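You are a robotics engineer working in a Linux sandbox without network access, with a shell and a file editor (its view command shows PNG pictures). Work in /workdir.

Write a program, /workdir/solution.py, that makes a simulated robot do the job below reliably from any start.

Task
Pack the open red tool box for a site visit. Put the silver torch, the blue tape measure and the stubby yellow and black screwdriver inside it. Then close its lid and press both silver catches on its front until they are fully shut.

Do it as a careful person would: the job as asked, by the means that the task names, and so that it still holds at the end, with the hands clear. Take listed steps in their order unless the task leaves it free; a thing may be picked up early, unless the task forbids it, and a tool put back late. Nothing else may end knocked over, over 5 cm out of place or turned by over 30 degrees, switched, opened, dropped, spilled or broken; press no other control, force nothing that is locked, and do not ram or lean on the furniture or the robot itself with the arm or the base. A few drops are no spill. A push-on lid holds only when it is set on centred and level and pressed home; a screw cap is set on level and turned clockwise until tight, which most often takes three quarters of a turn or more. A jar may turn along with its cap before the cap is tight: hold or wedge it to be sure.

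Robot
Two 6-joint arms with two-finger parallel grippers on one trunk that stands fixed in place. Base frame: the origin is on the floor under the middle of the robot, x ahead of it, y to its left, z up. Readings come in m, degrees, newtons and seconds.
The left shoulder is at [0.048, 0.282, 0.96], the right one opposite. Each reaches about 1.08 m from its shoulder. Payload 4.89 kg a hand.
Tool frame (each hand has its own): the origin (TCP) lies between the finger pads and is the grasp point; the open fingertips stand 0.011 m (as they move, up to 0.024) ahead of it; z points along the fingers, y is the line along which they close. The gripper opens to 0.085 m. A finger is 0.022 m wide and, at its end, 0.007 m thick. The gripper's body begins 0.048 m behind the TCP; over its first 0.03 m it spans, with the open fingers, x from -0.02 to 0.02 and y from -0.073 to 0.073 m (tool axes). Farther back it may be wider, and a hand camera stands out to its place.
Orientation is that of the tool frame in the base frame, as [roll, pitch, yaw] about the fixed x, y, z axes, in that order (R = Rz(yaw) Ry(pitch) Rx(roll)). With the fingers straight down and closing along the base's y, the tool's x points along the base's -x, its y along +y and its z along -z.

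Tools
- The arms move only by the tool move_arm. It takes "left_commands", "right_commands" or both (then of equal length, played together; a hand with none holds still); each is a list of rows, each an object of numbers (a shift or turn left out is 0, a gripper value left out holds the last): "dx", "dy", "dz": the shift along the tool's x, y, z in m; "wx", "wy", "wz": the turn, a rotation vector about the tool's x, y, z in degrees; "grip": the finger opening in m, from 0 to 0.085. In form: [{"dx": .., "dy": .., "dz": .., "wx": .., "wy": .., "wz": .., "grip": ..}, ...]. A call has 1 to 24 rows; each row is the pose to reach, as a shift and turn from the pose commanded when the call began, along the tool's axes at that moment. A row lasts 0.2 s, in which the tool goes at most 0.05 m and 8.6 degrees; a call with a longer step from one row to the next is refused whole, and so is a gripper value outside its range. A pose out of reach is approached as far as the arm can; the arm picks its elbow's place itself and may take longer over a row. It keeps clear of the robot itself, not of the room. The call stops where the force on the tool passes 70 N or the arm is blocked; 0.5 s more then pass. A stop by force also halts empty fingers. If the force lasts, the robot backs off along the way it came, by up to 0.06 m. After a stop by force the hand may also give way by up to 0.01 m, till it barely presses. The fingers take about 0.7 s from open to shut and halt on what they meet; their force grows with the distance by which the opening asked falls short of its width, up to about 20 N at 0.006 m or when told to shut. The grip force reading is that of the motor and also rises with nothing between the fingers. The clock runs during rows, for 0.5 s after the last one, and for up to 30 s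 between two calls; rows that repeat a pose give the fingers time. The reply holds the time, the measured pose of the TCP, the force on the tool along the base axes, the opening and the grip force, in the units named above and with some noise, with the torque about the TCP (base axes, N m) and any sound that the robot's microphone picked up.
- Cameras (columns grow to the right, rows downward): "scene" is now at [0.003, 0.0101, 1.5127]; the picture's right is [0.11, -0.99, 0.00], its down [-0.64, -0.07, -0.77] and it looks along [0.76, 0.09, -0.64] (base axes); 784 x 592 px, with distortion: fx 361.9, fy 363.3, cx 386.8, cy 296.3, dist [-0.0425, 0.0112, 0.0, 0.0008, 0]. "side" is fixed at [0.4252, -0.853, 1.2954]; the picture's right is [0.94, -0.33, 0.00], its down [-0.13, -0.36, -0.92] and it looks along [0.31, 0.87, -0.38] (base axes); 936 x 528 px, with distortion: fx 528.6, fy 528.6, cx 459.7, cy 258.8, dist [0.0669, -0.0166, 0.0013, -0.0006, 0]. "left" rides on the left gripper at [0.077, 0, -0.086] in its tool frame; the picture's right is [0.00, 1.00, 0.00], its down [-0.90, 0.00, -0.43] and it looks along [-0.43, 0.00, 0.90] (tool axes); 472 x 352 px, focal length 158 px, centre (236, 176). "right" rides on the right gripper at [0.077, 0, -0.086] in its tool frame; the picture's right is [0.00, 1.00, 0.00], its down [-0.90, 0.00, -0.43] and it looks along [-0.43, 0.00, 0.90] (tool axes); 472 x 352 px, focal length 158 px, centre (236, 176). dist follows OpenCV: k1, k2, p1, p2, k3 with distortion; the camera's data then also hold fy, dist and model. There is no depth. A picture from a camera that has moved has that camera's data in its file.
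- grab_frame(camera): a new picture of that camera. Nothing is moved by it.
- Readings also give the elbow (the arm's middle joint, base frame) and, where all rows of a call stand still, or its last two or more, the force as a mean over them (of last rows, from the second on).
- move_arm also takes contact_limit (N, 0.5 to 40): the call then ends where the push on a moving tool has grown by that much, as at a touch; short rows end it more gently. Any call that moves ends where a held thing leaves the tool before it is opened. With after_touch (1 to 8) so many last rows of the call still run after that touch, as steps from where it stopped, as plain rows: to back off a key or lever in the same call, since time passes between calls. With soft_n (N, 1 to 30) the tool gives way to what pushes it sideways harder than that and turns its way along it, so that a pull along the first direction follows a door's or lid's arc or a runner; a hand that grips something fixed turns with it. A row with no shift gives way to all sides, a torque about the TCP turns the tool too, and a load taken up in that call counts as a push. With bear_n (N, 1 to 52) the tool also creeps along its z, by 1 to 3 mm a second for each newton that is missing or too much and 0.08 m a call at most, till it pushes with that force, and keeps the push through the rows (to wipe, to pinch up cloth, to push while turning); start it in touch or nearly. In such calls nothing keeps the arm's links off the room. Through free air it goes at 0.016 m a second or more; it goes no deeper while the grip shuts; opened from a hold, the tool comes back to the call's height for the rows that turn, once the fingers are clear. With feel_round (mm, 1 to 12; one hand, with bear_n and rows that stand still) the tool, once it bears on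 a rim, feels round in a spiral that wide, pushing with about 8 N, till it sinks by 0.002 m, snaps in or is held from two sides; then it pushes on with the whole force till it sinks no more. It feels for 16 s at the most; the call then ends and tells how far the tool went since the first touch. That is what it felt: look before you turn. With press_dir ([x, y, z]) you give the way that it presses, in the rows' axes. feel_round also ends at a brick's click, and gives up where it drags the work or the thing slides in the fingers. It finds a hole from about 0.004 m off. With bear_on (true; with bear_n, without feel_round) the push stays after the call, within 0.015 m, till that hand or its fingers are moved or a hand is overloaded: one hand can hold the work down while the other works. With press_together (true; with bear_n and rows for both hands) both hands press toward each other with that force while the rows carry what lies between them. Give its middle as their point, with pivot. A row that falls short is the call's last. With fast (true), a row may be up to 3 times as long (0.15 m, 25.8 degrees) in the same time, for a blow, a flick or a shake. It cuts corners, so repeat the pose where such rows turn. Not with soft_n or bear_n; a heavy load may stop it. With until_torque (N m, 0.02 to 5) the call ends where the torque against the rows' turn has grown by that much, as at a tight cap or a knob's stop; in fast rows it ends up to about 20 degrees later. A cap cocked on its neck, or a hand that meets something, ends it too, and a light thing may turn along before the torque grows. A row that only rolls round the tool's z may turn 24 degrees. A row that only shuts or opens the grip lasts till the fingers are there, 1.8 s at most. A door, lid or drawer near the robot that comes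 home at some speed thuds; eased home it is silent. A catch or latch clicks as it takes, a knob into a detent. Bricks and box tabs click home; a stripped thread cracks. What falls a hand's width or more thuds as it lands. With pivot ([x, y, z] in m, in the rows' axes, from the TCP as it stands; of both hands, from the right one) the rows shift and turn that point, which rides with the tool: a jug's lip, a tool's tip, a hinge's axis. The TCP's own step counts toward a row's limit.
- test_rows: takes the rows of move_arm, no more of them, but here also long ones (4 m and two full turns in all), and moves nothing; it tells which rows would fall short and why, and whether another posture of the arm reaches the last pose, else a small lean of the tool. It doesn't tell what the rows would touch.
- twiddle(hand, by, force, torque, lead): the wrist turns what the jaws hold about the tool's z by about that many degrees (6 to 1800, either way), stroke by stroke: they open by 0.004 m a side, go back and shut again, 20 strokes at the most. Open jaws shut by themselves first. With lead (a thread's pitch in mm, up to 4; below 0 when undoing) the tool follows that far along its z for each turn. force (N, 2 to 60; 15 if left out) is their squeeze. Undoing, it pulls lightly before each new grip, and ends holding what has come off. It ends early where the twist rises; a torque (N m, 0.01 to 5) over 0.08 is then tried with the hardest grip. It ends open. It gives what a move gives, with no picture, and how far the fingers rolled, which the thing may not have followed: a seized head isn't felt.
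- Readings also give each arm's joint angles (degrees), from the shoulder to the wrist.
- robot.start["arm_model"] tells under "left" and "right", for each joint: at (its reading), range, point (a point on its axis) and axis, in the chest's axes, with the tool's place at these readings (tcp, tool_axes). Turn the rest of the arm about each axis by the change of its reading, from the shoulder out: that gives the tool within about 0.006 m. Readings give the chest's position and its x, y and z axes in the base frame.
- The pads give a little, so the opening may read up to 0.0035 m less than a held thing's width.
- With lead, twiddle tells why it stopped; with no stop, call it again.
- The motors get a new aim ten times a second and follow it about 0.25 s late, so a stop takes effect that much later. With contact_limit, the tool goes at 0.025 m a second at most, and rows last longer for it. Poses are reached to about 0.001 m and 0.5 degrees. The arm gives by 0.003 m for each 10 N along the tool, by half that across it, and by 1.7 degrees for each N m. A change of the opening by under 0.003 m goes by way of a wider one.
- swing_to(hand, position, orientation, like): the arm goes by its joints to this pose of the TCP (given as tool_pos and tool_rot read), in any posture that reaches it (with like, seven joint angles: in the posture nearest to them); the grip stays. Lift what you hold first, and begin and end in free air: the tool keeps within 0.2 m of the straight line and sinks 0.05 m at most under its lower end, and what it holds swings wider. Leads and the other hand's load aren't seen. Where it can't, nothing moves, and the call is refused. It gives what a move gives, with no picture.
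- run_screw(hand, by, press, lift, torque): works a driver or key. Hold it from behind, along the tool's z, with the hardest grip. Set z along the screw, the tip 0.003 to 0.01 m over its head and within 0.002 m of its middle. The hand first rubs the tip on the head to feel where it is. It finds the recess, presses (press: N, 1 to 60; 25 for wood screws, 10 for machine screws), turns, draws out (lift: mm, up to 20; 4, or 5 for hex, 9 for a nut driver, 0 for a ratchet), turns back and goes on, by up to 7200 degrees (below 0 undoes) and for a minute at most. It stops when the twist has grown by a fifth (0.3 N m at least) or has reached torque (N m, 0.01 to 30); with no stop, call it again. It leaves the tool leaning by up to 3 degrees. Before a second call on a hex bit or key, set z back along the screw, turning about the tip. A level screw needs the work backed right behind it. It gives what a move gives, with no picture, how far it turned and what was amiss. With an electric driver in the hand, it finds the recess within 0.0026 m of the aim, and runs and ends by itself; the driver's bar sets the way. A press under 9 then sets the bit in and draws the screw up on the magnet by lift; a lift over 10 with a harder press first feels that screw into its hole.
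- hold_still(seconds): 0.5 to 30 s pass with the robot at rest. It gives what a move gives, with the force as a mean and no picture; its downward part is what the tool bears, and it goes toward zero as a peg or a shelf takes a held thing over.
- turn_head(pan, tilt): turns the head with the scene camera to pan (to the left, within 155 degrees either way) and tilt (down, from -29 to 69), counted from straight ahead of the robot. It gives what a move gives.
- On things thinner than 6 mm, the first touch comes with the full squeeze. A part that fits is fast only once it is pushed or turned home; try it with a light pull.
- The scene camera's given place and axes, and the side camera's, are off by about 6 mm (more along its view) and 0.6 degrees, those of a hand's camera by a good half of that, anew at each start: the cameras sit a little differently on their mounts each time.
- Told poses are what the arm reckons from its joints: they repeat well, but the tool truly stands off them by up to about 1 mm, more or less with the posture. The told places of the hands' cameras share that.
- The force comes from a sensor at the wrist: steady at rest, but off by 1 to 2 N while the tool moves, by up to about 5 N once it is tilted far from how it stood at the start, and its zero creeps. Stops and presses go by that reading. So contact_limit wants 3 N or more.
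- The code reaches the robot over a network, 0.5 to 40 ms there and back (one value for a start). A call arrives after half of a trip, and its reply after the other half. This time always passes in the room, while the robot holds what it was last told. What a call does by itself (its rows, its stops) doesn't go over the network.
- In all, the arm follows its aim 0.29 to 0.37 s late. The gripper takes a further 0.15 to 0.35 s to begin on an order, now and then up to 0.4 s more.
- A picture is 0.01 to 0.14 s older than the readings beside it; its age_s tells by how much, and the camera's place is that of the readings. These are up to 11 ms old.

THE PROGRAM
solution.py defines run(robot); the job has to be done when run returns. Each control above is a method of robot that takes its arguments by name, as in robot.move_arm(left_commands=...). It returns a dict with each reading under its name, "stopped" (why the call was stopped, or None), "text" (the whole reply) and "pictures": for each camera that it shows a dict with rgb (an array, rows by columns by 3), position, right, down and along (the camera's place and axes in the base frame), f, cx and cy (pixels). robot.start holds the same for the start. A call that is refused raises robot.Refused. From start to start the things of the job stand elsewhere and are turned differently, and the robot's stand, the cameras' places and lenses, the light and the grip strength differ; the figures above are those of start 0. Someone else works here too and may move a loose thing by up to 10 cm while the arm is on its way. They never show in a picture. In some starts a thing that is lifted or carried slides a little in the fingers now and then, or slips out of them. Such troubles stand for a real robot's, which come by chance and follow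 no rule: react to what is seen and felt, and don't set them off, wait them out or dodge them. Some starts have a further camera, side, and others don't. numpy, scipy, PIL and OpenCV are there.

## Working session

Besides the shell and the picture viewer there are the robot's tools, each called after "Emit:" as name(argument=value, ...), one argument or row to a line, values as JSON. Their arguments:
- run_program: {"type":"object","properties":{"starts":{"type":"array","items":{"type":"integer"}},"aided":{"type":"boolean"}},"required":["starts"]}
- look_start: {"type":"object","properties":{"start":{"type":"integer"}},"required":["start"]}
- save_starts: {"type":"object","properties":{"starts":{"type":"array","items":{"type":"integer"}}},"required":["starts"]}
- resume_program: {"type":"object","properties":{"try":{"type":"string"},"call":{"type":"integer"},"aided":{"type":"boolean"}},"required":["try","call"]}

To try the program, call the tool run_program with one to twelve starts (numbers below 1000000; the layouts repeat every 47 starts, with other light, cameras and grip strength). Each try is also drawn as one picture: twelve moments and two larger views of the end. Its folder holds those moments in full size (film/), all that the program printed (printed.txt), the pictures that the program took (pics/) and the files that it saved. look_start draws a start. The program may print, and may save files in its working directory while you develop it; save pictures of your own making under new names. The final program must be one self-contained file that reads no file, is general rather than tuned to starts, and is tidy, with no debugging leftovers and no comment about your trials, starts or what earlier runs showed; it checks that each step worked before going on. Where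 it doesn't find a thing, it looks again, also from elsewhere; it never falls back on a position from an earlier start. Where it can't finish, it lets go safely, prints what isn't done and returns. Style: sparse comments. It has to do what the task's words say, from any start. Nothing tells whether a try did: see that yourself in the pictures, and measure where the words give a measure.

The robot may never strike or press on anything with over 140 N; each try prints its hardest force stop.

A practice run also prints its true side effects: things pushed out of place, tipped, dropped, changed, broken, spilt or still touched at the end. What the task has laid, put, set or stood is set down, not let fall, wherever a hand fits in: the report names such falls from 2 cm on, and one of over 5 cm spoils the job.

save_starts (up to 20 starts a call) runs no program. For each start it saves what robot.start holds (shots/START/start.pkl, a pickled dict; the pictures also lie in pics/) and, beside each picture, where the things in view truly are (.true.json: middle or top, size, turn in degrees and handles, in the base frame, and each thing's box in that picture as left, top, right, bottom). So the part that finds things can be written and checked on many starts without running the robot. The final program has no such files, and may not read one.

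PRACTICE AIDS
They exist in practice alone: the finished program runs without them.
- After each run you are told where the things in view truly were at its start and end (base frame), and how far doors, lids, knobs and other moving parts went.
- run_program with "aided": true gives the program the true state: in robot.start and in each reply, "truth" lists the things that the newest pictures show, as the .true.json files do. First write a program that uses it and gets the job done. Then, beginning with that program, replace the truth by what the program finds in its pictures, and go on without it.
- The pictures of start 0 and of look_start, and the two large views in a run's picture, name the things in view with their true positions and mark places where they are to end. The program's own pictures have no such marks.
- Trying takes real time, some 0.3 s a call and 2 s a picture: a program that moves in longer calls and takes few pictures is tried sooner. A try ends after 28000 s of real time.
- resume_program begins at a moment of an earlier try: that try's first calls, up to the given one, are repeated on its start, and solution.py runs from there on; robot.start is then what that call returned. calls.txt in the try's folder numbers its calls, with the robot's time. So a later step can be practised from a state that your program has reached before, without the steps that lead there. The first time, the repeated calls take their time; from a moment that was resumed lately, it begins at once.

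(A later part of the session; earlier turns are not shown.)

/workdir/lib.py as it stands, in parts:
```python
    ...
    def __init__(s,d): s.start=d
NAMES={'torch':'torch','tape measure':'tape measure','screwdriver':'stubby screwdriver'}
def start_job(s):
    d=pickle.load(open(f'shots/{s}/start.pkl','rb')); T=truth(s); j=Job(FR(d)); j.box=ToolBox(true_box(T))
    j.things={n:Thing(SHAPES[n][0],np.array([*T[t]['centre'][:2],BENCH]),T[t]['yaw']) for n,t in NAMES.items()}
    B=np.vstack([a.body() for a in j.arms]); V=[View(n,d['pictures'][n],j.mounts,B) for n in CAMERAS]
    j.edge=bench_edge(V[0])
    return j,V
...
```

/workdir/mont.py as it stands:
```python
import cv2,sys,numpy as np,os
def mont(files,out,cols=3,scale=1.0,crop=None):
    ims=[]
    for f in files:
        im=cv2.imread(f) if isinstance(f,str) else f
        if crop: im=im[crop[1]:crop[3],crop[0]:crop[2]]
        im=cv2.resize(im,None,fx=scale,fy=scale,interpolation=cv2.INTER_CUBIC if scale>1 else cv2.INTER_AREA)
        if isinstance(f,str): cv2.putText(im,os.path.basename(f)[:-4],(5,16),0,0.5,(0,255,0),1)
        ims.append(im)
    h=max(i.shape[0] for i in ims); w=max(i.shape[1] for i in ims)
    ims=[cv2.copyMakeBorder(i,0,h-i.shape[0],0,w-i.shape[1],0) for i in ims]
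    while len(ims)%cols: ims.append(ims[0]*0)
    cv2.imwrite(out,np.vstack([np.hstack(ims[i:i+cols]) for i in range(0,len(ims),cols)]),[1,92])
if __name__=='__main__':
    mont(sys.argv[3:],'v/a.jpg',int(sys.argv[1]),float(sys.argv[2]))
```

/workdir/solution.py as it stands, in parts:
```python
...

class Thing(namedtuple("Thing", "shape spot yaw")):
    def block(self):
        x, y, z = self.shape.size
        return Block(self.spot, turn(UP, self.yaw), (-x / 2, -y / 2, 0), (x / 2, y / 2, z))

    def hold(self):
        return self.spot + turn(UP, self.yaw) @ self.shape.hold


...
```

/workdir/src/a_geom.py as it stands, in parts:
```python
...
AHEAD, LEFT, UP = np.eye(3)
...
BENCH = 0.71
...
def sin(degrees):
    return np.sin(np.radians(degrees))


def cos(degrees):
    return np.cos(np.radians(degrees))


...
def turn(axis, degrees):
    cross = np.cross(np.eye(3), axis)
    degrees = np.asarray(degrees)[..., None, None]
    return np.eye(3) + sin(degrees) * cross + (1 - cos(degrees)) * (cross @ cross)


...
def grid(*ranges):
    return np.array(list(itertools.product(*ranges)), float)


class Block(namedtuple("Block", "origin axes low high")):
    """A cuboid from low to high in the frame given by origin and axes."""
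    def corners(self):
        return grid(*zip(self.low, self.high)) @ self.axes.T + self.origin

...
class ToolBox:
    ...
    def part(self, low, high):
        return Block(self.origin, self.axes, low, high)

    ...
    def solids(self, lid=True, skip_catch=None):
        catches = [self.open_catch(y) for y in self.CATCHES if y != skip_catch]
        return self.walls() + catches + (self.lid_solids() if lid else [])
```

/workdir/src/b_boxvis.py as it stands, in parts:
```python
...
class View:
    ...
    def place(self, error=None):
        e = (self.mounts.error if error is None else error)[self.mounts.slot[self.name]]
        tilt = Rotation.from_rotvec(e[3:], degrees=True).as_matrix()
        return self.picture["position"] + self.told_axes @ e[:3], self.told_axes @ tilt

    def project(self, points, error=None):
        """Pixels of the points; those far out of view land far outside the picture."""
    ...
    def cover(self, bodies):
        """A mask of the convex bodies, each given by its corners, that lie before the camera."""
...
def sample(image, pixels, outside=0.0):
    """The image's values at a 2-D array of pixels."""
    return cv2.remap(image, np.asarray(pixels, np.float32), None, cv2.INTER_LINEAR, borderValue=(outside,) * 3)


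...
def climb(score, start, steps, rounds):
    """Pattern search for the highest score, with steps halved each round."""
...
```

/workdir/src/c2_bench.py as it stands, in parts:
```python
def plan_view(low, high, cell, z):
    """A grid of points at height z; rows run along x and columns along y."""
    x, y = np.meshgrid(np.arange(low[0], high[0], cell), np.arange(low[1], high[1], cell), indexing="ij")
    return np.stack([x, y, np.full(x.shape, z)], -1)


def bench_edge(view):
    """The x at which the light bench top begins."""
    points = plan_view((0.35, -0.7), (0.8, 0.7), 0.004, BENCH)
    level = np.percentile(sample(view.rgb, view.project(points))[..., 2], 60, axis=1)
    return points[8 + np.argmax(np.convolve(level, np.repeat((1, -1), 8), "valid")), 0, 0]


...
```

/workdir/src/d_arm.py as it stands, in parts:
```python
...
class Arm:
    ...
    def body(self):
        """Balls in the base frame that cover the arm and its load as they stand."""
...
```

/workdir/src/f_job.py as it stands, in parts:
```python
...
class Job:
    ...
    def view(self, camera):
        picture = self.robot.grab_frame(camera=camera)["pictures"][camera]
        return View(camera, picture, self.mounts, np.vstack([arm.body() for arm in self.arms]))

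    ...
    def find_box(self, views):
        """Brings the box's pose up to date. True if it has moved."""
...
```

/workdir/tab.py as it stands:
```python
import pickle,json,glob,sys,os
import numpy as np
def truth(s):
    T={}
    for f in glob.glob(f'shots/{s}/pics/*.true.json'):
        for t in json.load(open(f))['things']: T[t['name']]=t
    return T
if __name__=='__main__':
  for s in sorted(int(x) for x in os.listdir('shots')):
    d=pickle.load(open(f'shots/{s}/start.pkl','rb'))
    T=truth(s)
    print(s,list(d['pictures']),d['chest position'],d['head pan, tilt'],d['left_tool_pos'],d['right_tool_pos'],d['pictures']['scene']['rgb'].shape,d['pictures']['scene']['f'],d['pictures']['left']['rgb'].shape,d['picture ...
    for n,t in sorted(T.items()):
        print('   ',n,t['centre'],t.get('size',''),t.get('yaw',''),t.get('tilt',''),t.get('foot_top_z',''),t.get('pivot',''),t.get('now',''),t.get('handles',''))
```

View /workdir/v/a.jpg

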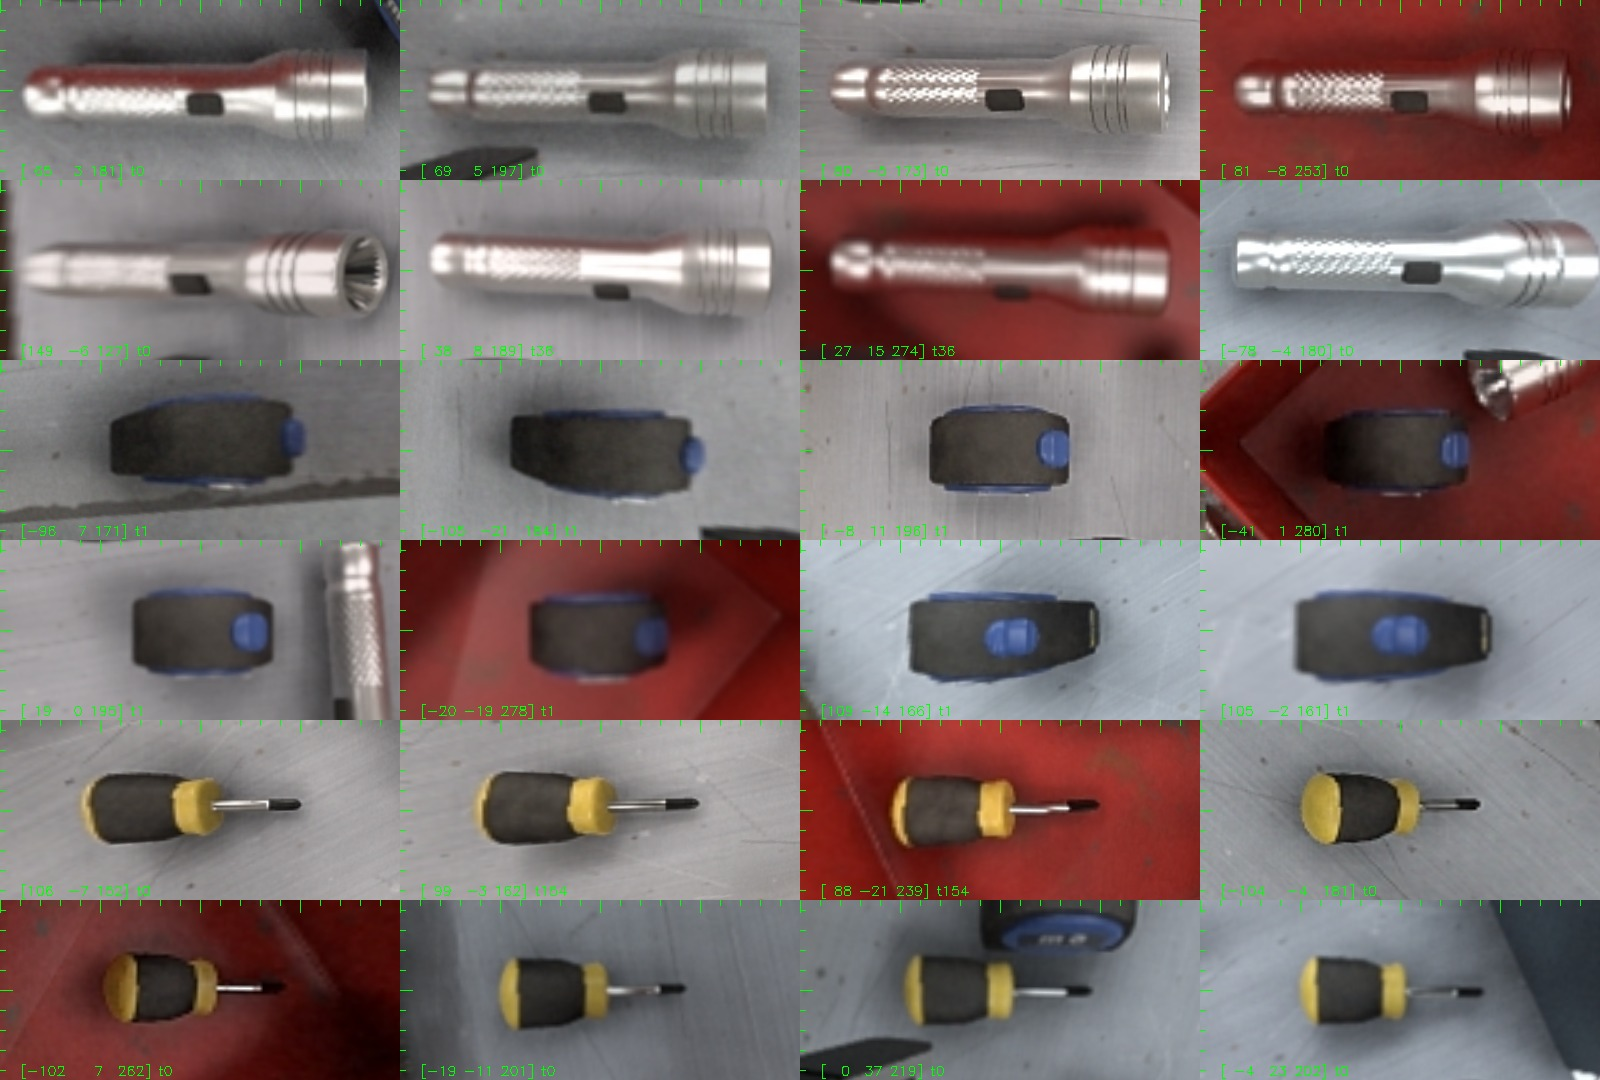

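```bash
cd /workdir && export OMP_NUM_THREADS=1 && cat > src/c_things.py <<'E'
# ---------------------------------------------------------------- the loose things

def round_part(z, *profile):
    """Corners of a body that is round about x, from pairs of x and radius."""
    return np.array([(x, r * cos(a), z + r * sin(a)) for x, r in profile for a in range(0, 360, 30)])


TAPE_CASE = np.vstack([round_part(0.034, (-0.017, 0.033), (0.017, 0.033))[:, [1, 0, 2]],
                       grid((-0.03, 0.03), (-0.014, 0.014), [0.002])])

# In a thing's own frame x runs along it and z up from the bench.
# hold: where it is gripped; width: between the fingers there; roll: how far the hand may lean round x;
# balls: rows of x, y, z, radius that enclose it; parts: its colours, each with the corners of a convex body.
Shape = namedtuple("Shape", "name height hold width roll balls parts")
TORCH = Shape("torch", 0.04, (-0.002, 0, 0.018), 0.029, 22,
              [(x, 0, 0.017, 0.018) for x in (-0.07, -0.045, -0.02, 0.005)]
              + [(0.035, 0, 0.02, 0.022), (0.066, 0, 0.022, 0.027)],
              [("silver", round_part(0.018, (-0.083, 0.012), (0.025, 0.013))),
               ("silver", round_part(0.022, (0.025, 0.013), (0.045, 0.021), (0.083, 0.021)))])
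TAPE = Shape("tape measure", 0.067, (0, 0, 0.04), 0.032, 8,
             [(x, 0, z, 0.026) for x in (-0.017, 0.017) for z in (0.02, 0.047)], [("dark", TAPE_CASE)])
TAPE_FLAT = Shape("tape measure", 0.036, (0, 0, 0.018), 0.067, 8,
                  [(x, y, 0.02, 0.026) for x in (-0.017, 0.017) for y in (-0.014, 0.014)],
                  [("dark", TAPE_CASE[:, [0, 2, 1]] + (0, -0.034, 0.018))])
DRIVER = Shape("screwdriver", 0.033, (-0.023, 0, 0.0165), 0.035, 22,
               [(-0.031, 0, 0.017, 0.02), (-0.012, 0, 0.017, 0.02), (0.018, 0, 0.017, 0.008), (0.041, 0, 0.017, 0.008)],
               [("yellow", round_part(0.017, (-0.047, 0.009), (-0.043, 0.015), (-0.038, 0.017))),
                ("dark", round_part(0.017, (-0.038, 0.017), (-0.024, 0.017), (-0.007, 0.013))),
                ("yellow", round_part(0.016, (-0.007, 0.013), (0.004, 0.013))),
                ("dark", round_part(0.013, (0.025, 0.003), (0.045, 0.003)))])
SHAPES = {TORCH.name: [TORCH], TAPE.name: [TAPE, TAPE_FLAT], DRIVER.name: [DRIVER]}
SURE = 0.3


class Thing(namedtuple("Thing", "shape spot yaw")):
    def blocks(self):
        return [Block(self.spot, turn(UP, self.yaw), corners.min(0), corners.max(0)) for _, corners in self.shape.parts]

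    def hold(self):
        return self.spot + turn(UP, self.yaw) @ self.shape.hold


def plan_view(low, high, cell, z):
    """A grid of points at height z; rows run along x and columns along y."""
    x, y = np.meshgrid(np.arange(low[0], high[0], cell), np.arange(low[1], high[1], cell), indexing="ij")
    return np.stack([x, y, np.full(x.shape, z)], -1)


def disc(radius, cell):
    return cv2.getStructuringElement(cv2.MORPH_ELLIPSE, (2 * round(radius / cell) + 1,) * 2)


def ramp(values, zero, one):
    return np.clip((values - zero) / (one - zero), 0, 1)


def colours(view, box, points, cell):
    """How far each point of a plan view shows each colour, and whether it is in sight."""
    pixels = view.project(points)
    lowest = (-np.inf, -np.inf, points[0, 0, 2])
    seen = sample(view.open * (1 - view.cover(np.maximum(part.corners(), lowest) for part in box.solids())), pixels)
    r, g, b = cv2.split(sample(view.rgb, pixels) + 1)
    plain = 1 - sample(view.red, pixels)
    gleam = cv2.morphologyEx(g, cv2.MORPH_TOPHAT, disc(0.022, cell))
    return {"silver": seen * ramp(gleam / (g + 60), 0.04, 0.25) * ramp(b / g, 0.7, 0.85) * ramp(g, 70, 120),
            "dark": seen * plain * ramp(np.log(np.maximum(r, g)), np.log(150), np.log(60)) * ramp(b / r, 0.5, 0.7),
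            "yellow": seen * ramp(b / g, 0.75, 0.55) * ramp(g / r, 0.55, 0.7) * ramp(g, 45, 70),
            "seen": seen}


def stencils(thing, eye, points, cell):
    """For each of the thing's colours, masks of where a plan view from eye shows it and of what lies round that."""
    axes, corner = turn(UP, thing.yaw), points[0, 0]
    names = sorted({colour for colour, _ in thing.shape.parts})
    parts = [(colour, corners @ axes.T + thing.spot - eye) for colour, corners in thing.shape.parts]
    labels = np.zeros(points.shape[:2], np.uint8)
    for colour, rays in sorted(parts, key=lambda part: -np.linalg.norm(part[1].mean(0))):
        flat = (eye + rays * (corner[2] - eye[2]) / rays[:, 2:] - corner)[:, 1::-1] / cell
        cv2.fillConvexPoly(labels, cv2.convexHull((flat * 16).astype(np.int32)), 1 + names.index(colour), shift=4)
    near = cv2.dilate(labels, disc(0.009, cell)) > 0
    return [(colour, np.float32(labels == i), np.float32(near & (labels != i))) for i, colour in enumerate(names, 1)]


def likeness(sums, areas):
    """Colour within the stencils less colour round them. sums: by colour, within or round, showing it or in sight."""
    sums = np.asarray(sums)
    shares = [(within[0] / np.maximum(within[1], 0.7 * area), around[0] / (around[1] + 1))
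              for (within, around), area in zip(sums, areas)]
    return np.prod([np.maximum(a - b, 0) for a, b in shares], axis=0) ** (1 / len(areas))


def fit_thing(views, thing, box, cell=0.0015):
    reach = max(np.abs(corners).max() for _, corners in thing.shape.parts) + 0.03
    points = plan_view(thing.spot - reach, thing.spot + reach, cell, BENCH + thing.shape.height / 2)
    sights = [(view.place()[0], colours(view, box, points, cell)) for view in views]

    def score(pose):
        trial, sums = Thing(thing.shape, np.append(pose[:2], BENCH), pose[2]), 0
        for eye, maps in sights:
            masks = stencils(trial, eye, points, cell)
            sums += np.array([[[np.vdot(mask, maps[key]) for key in (colour, "seen")] for mask in pair]
                              for colour, *pair in masks])
        return likeness(sums, [within.sum() + 1 for _, within, _ in masks])
    value, pose = climb(score, (*thing.spot[:2], thing.yaw), (0.004, 0.004, 10), 4)
    return value, Thing(thing.shape, np.append(pose[:2], BENCH), pose[2])


def find_things(views, name, box, low, high, count=3, cell=0.004):
    """The likeliest poses of the thing between the corners low and high, each with its likeness, best first."""
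    found, border = [], 25
    for shape in SHAPES[name]:
        level = BENCH + shape.height / 2
        points = plan_view(np.subtract(low, border * cell), np.add(high, border * cell), cell, level)
        each = [colours(view, box, points, cell) for view in views]
        maps = {key: sum(one[key] for one in each) for key in each[0]}
        patch = points[:2 * border + 1, :2 * border + 1]
        middle = np.append(patch[border, border, :2], BENCH)
        scores, yaws = [], range(0, 360, 15)
        for yaw in yaws:
            masks = stencils(Thing(shape, middle, yaw), middle + UP, patch, cell)
            sums = [[[cv2.matchTemplate(maps[key], mask, cv2.TM_CCORR) for key in (colour, "seen")] for mask in pair]
                    for colour, *pair in masks]
            scores.append(likeness(sums, [within.sum() for _, within, _ in masks]))
        scores = np.array(scores)
        for _ in range(count):
            k, i, j = np.unravel_index(scores.argmax(), scores.shape)
            if scores[k, i, j] < 0.1:
                break
            near = np.s_[:, max(i - 12, 0):i + 13, max(j - 12, 0):j + 13]
            scores[near] = 0
            first = Thing(shape, np.append(points[i + border, j + border, :2], BENCH), yaws[k])
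            turned = Thing(shape, first.spot + 2 * (first.hold() - first.spot) * (1, 1, 0), first.yaw + 180)
            found.append(max((fit_thing(views, thing, box) for thing in (first, turned)), key=lambda fit: fit[0]))
    return sorted(found, key=lambda fit: -fit[0])


E
python3 - <<'E'
p='src/c2_bench.py'; s=open(p).read()
s=s[s.index("def bench_edge"):]
open(p,'w').write("# ---------------------------------------------------------------- the bench and what else stands on it\n\n"+s)
E
cat > tsurvey.py <<'E'
from lib import *
for s in map(int,sys.argv[1:]):
    j,V=start_job(s); tb=j.box; j.box=None; j.find_box(V); o=f'{s}'; t0=time.time()
    for n in SHAPES:
        F=find_things(V,n,j.box,(j.edge,-0.85),(1.05,0.85)); t=j.things[n]
        d=[np.linalg.norm(f.hold()[:2]-t.hold()[:2]) for _,f in F]; k=next((i for i,x in enumerate(d) if x<0.03),None)
        w=next(((v,f) for (v,f),x in zip(F,d) if x>=0.03),None)
        o+=' | '+('MISS' if k is None else f'{"" if k==0 else "RANK "}{F[k][0]:.2f} {d[k]*1e3:2.0f}mm {(F[k][1].yaw-t.yaw+180)%360-180:4.0f}{"F" if F[k][1].shape is TAPE_FLAT else ""}')+(f' x {w[0]:.2f} {w[1].spot[:2]}' if w else '')
    print(o,f'{time.time()-t0:.1f}s',flush=True)
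E
(python3 tsurvey.py $(seq 0 16) > v/o1.txt 2>&1 & python3 tsurvey.py $(seq 17 33) > v/o2.txt 2>&1; wait; cat v/o1.txt v/o2.txt)
```

```text
Traceback (most recent call last):
  File "/workdir/tsurvey.py", line 5, in <module>
    F=find_things(V,n,j.box,(j.edge,-0.85),(1.05,0.85)); t=j.things[n]
  File "<string>", line 443, in find_things
cv2.error: OpenCV(4.12.0) /io/opencv/modules/imgproc/src/templmatch.cpp:1168: error: (-215:Assertion failed) (depth == CV_8U || depth == CV_32F) && type == _templ.type() && _img.dims() <= 2 in function 'matchTemplate'

Traceback (most recent call last):
  File "/workdir/tsurvey.py", line 5, in <module>
    F=find_things(V,n,j.box,(j.edge,-0.85),(1.05,0.85)); t=j.things[n]
  File "<string>", line 443, in find_things
cv2.error: OpenCV(4.12.0) /io/opencv/modules/imgproc/src/templmatch.cpp:1168: error: (-215:Assertion failed) (depth == CV_8U || depth == CV_32F) && type == _templ.type() && _img.dims() <= 2 in function 'matchTemplate'
```

```bash
cd /workdir; ls; ls src; wc -l src/*; cat build.py; cat lib.py
```

```text
build.py
dev.py
g1.py
g2.py
lg.sh
lib.py
mont.py
pics
runs
shots
solution.py
src
start0
tab.py
tbox.py
tbox2.py
tdiag.py
tdiag2.py
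tdiag3.py
tortho.py
tplan.py
troute.py
tshape.py
tstereo.py
tsurvey.py
v
a_geom.py
b_boxvis.py
base0.py
c2_bench.py
c_things.py
d_arm.py
e1.py
e2.py
e3.py
e_plans.py
f_job.py
z_dev.py
z_stub.py
  128 src/a_geom.py
  194 src/b_boxvis.py
   57 src/base0.py
   46 src/c2_bench.py
  136 src/c_things.py
  258 src/d_arm.py
   27 src/e1.py
   45 src/e2.py
   38 src/e3.py
  196 src/e_plans.py
  306 src/f_job.py
   57 src/z_dev.py
   11 src/z_stub.py
 1499 total
import sys
parts=['a_geom','b_boxvis','c_things','c2_bench','d_arm','e_plans','f_job']
def src(extra=()): return ''.join(open(f'/workdir/src/{n}.py').read() for n in parts+['z_'+e for e in extra])
if __name__=='__main__':
    s=src(sys.argv[1:]); compile(s,'solution.py','exec'); open('/workdir/solution.py','w').write(s); print(len(s.splitlines()),'lines')
import sys,os,time,pickle,json,glob,build
from tab import truth
from mont import mont
from dev import load
exec(build.src())
np.set_printoptions(precision=2,suppress=True,linewidth=220)
def true_box(T):
    a=np.array(T['left tool box catch']['pivot']);b=np.array(T['right tool box catch']['pivot']);h=np.array(T['tool box lid']['pivot'])
    f=(a+b)/2-h; l=b-a; yaw=np.degrees(np.angle(complex(*f[:2])+complex(*l[:2])*-1j))
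    c=(a+b)/2*0.103/0.212+h*0.109/0.212
    return np.array([c[0],c[1],yaw])
class FR:
    def __init__(s,d): s.start=d
NAMES={'torch':'torch','tape measure':'tape measure','screwdriver':'stubby screwdriver'}
def start_job(s):
    d=pickle.load(open(f'shots/{s}/start.pkl','rb')); T=truth(s); j=Job(FR(d)); j.box=ToolBox(true_box(T))
    j.things={n:Thing(SHAPES[n][0],np.array([*T[t]['centre'][:2],BENCH]),T[t]['yaw']) for n,t in NAMES.items()}
    B=np.vstack([a.body() for a in j.arms]); V=[View(n,d['pictures'][n],j.mounts,B) for n in CAMERAS]
    j.edge=bench_edge(V[0])
    return j,V
def run_data(run):
    f=[x for x in sorted(glob.glob(f'/workdir/runs/{run}/pics/*.png')) if '/000_' not in x]
    M=pickle.load(open(f'/workdir/runs/{run}/meta.pkl','rb'))
    assert len(f)==len(M),(len(f),len(M))
    for m,x in zip(M,f): m['file']=x
    return M
def mview(m,mounts=None):
    if mounts is None: mounts=Mounts(); mounts.error=m['mounts']
    return View(m['cam'],load(m['file']),mounts,m['balls'])
def triples(M):
    I=[i for i,m in enumerate(M) if 'close_views' in m['who']]
    return [I[k:k+3] for k in range(0,len(I)-2,3)]
```

```bash
cd /workdir; cat src/a_geom.py; cat src/b_boxvis.py
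```

```text
"""Packs the torch, tape measure and screwdriver into the tool box, shuts its lid and both catches."""
import functools
import itertools
import math
from collections import namedtuple

import cv2
import numpy as np
from scipy.sparse.csgraph import dijkstra
from scipy.spatial import cKDTree
from scipy.spatial.transform import Rotation

AHEAD, LEFT, UP = np.eye(3)
FINGERS_DOWN = np.diag([-1.0, 1.0, -1.0])
BENCH = 0.71


class Trouble(Exception):
    """A step did not go as planned."""


# ---------------------------------------------------------------- geometry

def sin(degrees):
    return np.sin(np.radians(degrees))


def cos(degrees):
    return np.cos(np.radians(degrees))


def unit(v):
    v = np.asarray(v, float)
    return v / np.maximum(np.linalg.norm(v, axis=-1, keepdims=True), 1e-12)


def turn(axis, degrees):
    cross = np.cross(np.eye(3), axis)
    degrees = np.asarray(degrees)[..., None, None]
    return np.eye(3) + sin(degrees) * cross + (1 - cos(degrees)) * (cross @ cross)


def frame(z, y):
    """Axes with the given z and with y as near as may be to the given one."""
    z = unit(z)
    y = unit(y - z * np.sum(y * z, axis=-1, keepdims=True))
    return np.stack([np.cross(y, z), y, z], -1)


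def apply(axes, v):
    return np.einsum("...ij,...j->...i", axes, v)


def grid(*ranges):
    return np.array(list(itertools.product(*ranges)), float)


class Block(namedtuple("Block", "origin axes low high")):
    """A cuboid from low to high in the frame given by origin and axes."""

    def corners(self):
        return grid(*zip(self.low, self.high)) @ self.axes.T + self.origin

    def distance(self, points):
        local = (points - self.origin) @ self.axes
        out = np.maximum(np.maximum(self.low - local, local - self.high), 0)
        return np.sqrt(np.einsum("...i,...i", out, out))


class ToolBox:
    """The box's own frame lies under its middle, with x toward the catches."""
    HALF = np.array([0.1, 0.2])
    RIM = 0.135
    SHEET = 0.004
    HINGE = np.array([-0.103, 0, 0.135])
    LID_OPEN = 105
    # Parts of the lid, from its hinge.
    SLAB = (0.004, -0.2, 0.001), (0.203, 0.2, 0.0245)
    TAB = (0.203, -0.035, 0.012), (0.221, 0.035, 0.020)
    HANDLE = (0.095, -0.068, 0.023), (0.111, 0.068, 0.066)
    CATCHES = (0.12, -0.12)
    CATCH_OPEN = 70
    CATCH_FACE = 0.116

    def __init__(self, pose, lid=LID_OPEN):
        self.pose, self.lid = np.array(pose, float), lid
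        self.origin = np.array([pose[0], pose[1], BENCH])
        self.axes = turn(UP, pose[2])

    def to_world(self, points):
        return np.asarray(points) @ self.axes.T + self.origin

    def to_local(self, points):
        return (points - self.origin) @ self.axes

    def holds(self, point):
        return bool(np.all(np.abs(self.to_local(point)[:2]) < self.HALF))

    def lid_frame(self, angle):
        return self.to_world(self.HINGE), self.axes @ turn(LEFT, -angle)

    def thumb_tab(self, y, angle):
        """The outer edge of a catch's thumb tab, in the box's frame."""
        return np.array([0.109, y, 0.1]) + turn(LEFT, angle) @ [0.024, 0, 0.05]

    def part(self, low, high):
        return Block(self.origin, self.axes, low, high)

    def red_parts(self):
        return [self.part((*-self.HALF, 0), (*self.HALF, self.RIM)), Block(*self.lid_frame(self.lid), *self.SLAB)]

    def walls(self):
        (x, y), t, z = self.HALF, self.SHEET, self.RIM
        return [self.part((-x, -y, 0), (t - x, y, z)), self.part((x - t, -y, 0), (x, y, z)),
                self.part((-x, -y, 0), (x, t - y, z)), self.part((-x, y - t, 0), (x, y, z))]

    def open_catch(self, y):
        return self.part((0.1, y - 0.02, 0.09), (0.166, y + 0.02, 0.126))

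    def lid_solids(self):
        keepers = [((0.203, y - 0.018, 0.004), (0.216, y + 0.018, 0.012)) for y in self.CATCHES]
        return [Block(*self.lid_frame(self.lid), *p) for p in (self.SLAB, self.TAB, self.HANDLE, *keepers)]

    def solids(self, lid=True, skip_catch=None):
        catches = [self.open_catch(y) for y in self.CATCHES if y != skip_catch]
        return self.walls() + catches + (self.lid_solids() if lid else [])


# ---------------------------------------------------------------- cameras and the box in their pictures

CAMERAS = ("scene", "left", "right")
ROUND = 1.05 * unit(grid(*[(-1, 0, 1)] * 3))


class Mounts:
    """How each camera sits off its told place (m) and axes (degrees), as learnt from the box's outline."""

    def __init__(self):
        self.slot = {name: slice(6 * i, 6 * i + 6) for i, name in enumerate(CAMERAS)}
        spread = [[0.005, 0.005, 0.01] + [0.6] * 3 if name == "scene" else [0.002] * 3 + [0.25] * 3 for name in CAMERAS]
        self.error = np.zeros(6 * len(CAMERAS))
        self.trust = np.diag(np.ravel(spread) ** -2)


class View:
    def __init__(self, name, picture, mounts, robot_balls=()):
        self.name, self.picture, self.mounts = name, picture, mounts
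        self.rgb = np.asarray(picture["rgb"], np.float32)
        self.told_axes = np.column_stack([picture[k] for k in ("right", "down", "along")])
        self.size = np.array(self.rgb.shape[1::-1])
        self.focal = np.array([picture["f"], picture.get("fy", picture["f"])])
        self.centre = np.array([picture["cx"], picture["cy"]]) - 0.5
        r, g, b = cv2.split(cv2.GaussianBlur(self.rgb, (0, 0), 0.7))
        self.redness = r - g - np.maximum(g - b, 0)
        self.red = (self.redness > 0.22 * (r + g + 20)).astype(np.float32)
        self.open = 1 - self.cover(ball[:3] + ball[3] * ROUND for ball in robot_balls)
        self.not_red = (1 - self.red) * self.open * (np.maximum(r, np.maximum(g, b)) > 50)

    def place(self, error=None):
        e = (self.mounts.error if error is None else error)[self.mounts.slot[self.name]]
        tilt = Rotation.from_rotvec(e[3:], degrees=True).as_matrix()
        return self.picture["position"] + self.told_axes @ e[:3], self.told_axes @ tilt

    def project(self, points, error=None):
        """Pixels of the points; those far out of view land far outside the picture."""
        eye, axes = self.place(error)
        local = (points - eye) @ axes
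        xy = local[..., :2] / np.maximum(local[..., 2:], 1e-3)
        if self.picture.get("dist") is not None:
            k1, k2, p1, p2, k3 = self.picture["dist"]
            x, y = np.moveaxis(np.clip(xy, -1.6, 1.6), -1, 0)
            r = np.minimum(x * x + y * y, 2.5)
            skew = np.stack([2 * p1 * x * y + p2 * (r + 2 * x * x), p1 * (r + 2 * y * y) + 2 * p2 * x * y], -1)
            xy = xy * (1 + r * (k1 + r * (k2 + r * k3)))[..., None] + skew
        return np.clip(self.centre + self.focal * xy, -2e4, 2e4)

    def cover(self, bodies):
        """A mask of the convex bodies, each given by its corners, that lie before the camera."""
        eye, axes = self.place()
        mask = np.zeros(self.rgb.shape[:2], np.uint8)
        for corners in bodies:
            corners = corners[(corners - eye) @ axes[:, 2] > 0.015]
            if len(corners) > 2:
                cv2.fillConvexPoly(mask, cv2.convexHull((self.project(corners) * 16).astype(np.int32)), 1, shift=4)
        return mask.astype(np.float32)

    def on_level(self, pixels, z):
        """Where the pixels' rays meet the height z, leaving lens distortion aside."""
        eye, axes = self.place()
        rays = (pixels - self.centre) / self.focal @ axes[:, :2].T + axes[:, 2]
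        return eye + rays * ((z - eye[2]) / np.minimum(rays[..., 2], -1e-3))[..., None]


def sample(image, pixels, outside=0.0):
    """The image's values at a 2-D array of pixels."""
    return cv2.remap(image, np.asarray(pixels, np.float32), None, cv2.INTER_LINEAR, borderValue=(outside,) * 3)


def red_match(views, shrink=3):
    """Gives a function that tells how well a box covers the red in the pictures, 1 at best."""
    votes = [cv2.resize(v.red - v.not_red, None, fx=1 / shrink, fy=1 / shrink, interpolation=cv2.INTER_AREA)
             for v in views]
    reds = [max(np.maximum(vote, 0).sum(), 100) for vote in votes]

    def match(box):
        corners = np.array([part.corners() for part in box.red_parts()])
        total = 0
        for view, vote, red in zip(views, votes, reds):
            cover = np.zeros(vote.shape, np.uint8)
            for pixels in (view.project(corners) + 0.5) / shrink - 0.5:
                cv2.fillConvexPoly(cover, cv2.convexHull((pixels * 16).astype(np.int32)), 1, shift=4)
            total += vote[cover > 0].sum() / red
        return total / len(views)
    return match


def climb(score, start, steps, rounds):
    """Pattern search for the highest score, with steps halved each round."""
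    best, value = np.array(start, float), score(start)
    for scale in 0.5 ** np.arange(rounds):
        moves = np.vstack([np.diag(steps), -np.diag(steps)]) * scale
        for _ in range(20):
            before = value
            for move in moves:
                trial = score(best + move)
                if trial > value:
                    best, value = best + move, trial
            if value == before:
                break
    return value, best


def search_box(views, lid, facing):
    """How well the box matches at best, and where, tried at every heading on each picture's largest red patch.

    A shut box looks alike from front and back, so it is taken to face about the given way.
    """
    match = red_match(views)
    starts = []
    for view in views:
        count, _, stats, middles = cv2.connectedComponentsWithStats(view.red.astype(np.uint8))
        if count > 1:
            starts.append(view.on_level(middles[1 + np.argmax(stats[1:, cv2.CC_STAT_AREA])], BENCH + ToolBox.RIM)[:2])
    if not starts:
        return 0, None

    def score(pose):
        return match(ToolBox(pose, lid))
    yaws = range(0, 360, 30) if lid else facing + np.arange(-60, 61, 30)
    rough = [climb(score, max(((*xy, yaw) for xy in starts), key=score), (0.03, 0.03, 8), 1) for yaw in yaws]
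    rough.sort(key=lambda found: -found[0])
    value, pose = max((climb(score, p, (0.012, 0.012, 4), 3) for _, p in rough[:3]), key=lambda found: found[0])
    return value, ToolBox(pose, lid)


def outline(box, eye):
    """Points on the box's rounded outline as seen from eye, with their outward normals."""
    points, normals = [], []
    for part in box.red_parts():
        ends = np.array([part.low, part.high])
        local_eye = (eye - part.origin) @ part.axes
        for k, a, b in itertools.product(range(3), (0, 1), (0, 1)):
            across = [(k + 1) % 3, (k + 2) % 3]
            radius = 0.007 if k == 2 else 0.002
            out = np.array([2 * a - 1, 2 * b - 1])
            along = np.arange(ends[0, k] + 0.015, ends[1, k] - 0.012, 0.01)
            p = np.zeros((len(along), 3))
            p[:, k], p[:, across] = along, ends[[a, b], across] - radius * out
            n = unit(np.cross(np.eye(3)[k], p - local_eye))
            n *= np.sign(n[:, across] @ out)[:, None]
            shown = np.all(n[:, across] * out > 0, axis=1)
            points.append((p + radius * n)[shown] @ part.axes.T + part.origin)
            normals.append(n[shown] @ part.axes.T)
    return np.vstack(points), np.vstack(normals)


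def red_edges(view, box, reach):
    """Outline points in the box's frame, the pixels where red ends beside them, and the normals there."""
    points, normals = outline(box, view.place()[0])
    pixels = view.project(points)
    across = unit(view.project(points + 0.001 * normals) - pixels)
    offsets = np.arange(-reach - 3, reach + 3.1, 0.5)
    line = pixels[:, None] + offsets[:, None] * across[:, None]
    red, level, not_red = (sample(image, line) for image in (view.red, view.redness, view.not_red))
    fall = np.pad(level[:, :-2] - level[:, 2:], ((0, 0), (1, 1)))
    at = 6 + np.argmax((fall[:, 6:-6] * red[:, :-12] * (1 - red[:, 12:])), axis=1)
    rows = np.arange(len(at))
    near = at[:, None] + np.arange(-3, 4)
    weight = np.maximum(fall[rows[:, None], near], 1e-6)
    shift = (weight * offsets[near]).sum(1) / weight.sum(1) + 0.35
    good = ((red[rows, at - 6] > 0.9) & (not_red[rows, at + 6] > 0.9) & (fall[rows, at] > 6)
            & np.all((line > 1) & (line < view.size - 2), axis=(1, 2)))
    return box.to_local(points[good]), (pixels + shift[:, None] * across)[good], across[good]


def fit_box(views, box, mounts):
    """Fits the box's pose and the cameras' mounts to its outline. None if that is not where expected."""
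    state = np.concatenate([box.pose, mounts.error])
    prior, trust = state.copy(), np.zeros((len(state), len(state)))
    trust[:3, :3], trust[3:, 3:] = np.diag(np.array([0.02, 0.02, 4.0]) ** -2), mounts.trust
    for reach in (9, 6, 4, 3):
        edges = [red_edges(view, ToolBox(state[:3], box.lid), reach) for view in views]

        def misfit(s):
            placed = ToolBox(s[:3])
            return np.concatenate([((view.project(placed.to_world(p), s[3:]) - seen) * n).sum(1)
                                   for view, (p, seen, n) in zip(views, edges)])
        miss = misfit(state)
        slope = np.column_stack([(misfit(state + d) - miss) / 1e-5 for d in np.eye(len(state)) * 1e-5])
        step = np.zeros(len(state))
        for _ in range(5):
            weight = 0.7 / (1 + ((miss + slope @ step) / (0.2 * reach)) ** 2)
            total = slope.T * weight @ slope + trust
            step = np.linalg.solve(total, trust @ (prior - state) - slope.T @ (weight * miss))
        state = state + step
    close = np.abs(misfit(state)) < 1.2
    if close.sum() < 25 or close.mean() < 0.7:
        return None
    mounts.error, mounts.trust = state[3:], np.linalg.inv(np.linalg.inv(total)[3:, 3:])
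    return ToolBox(state[:3], box.lid)
```

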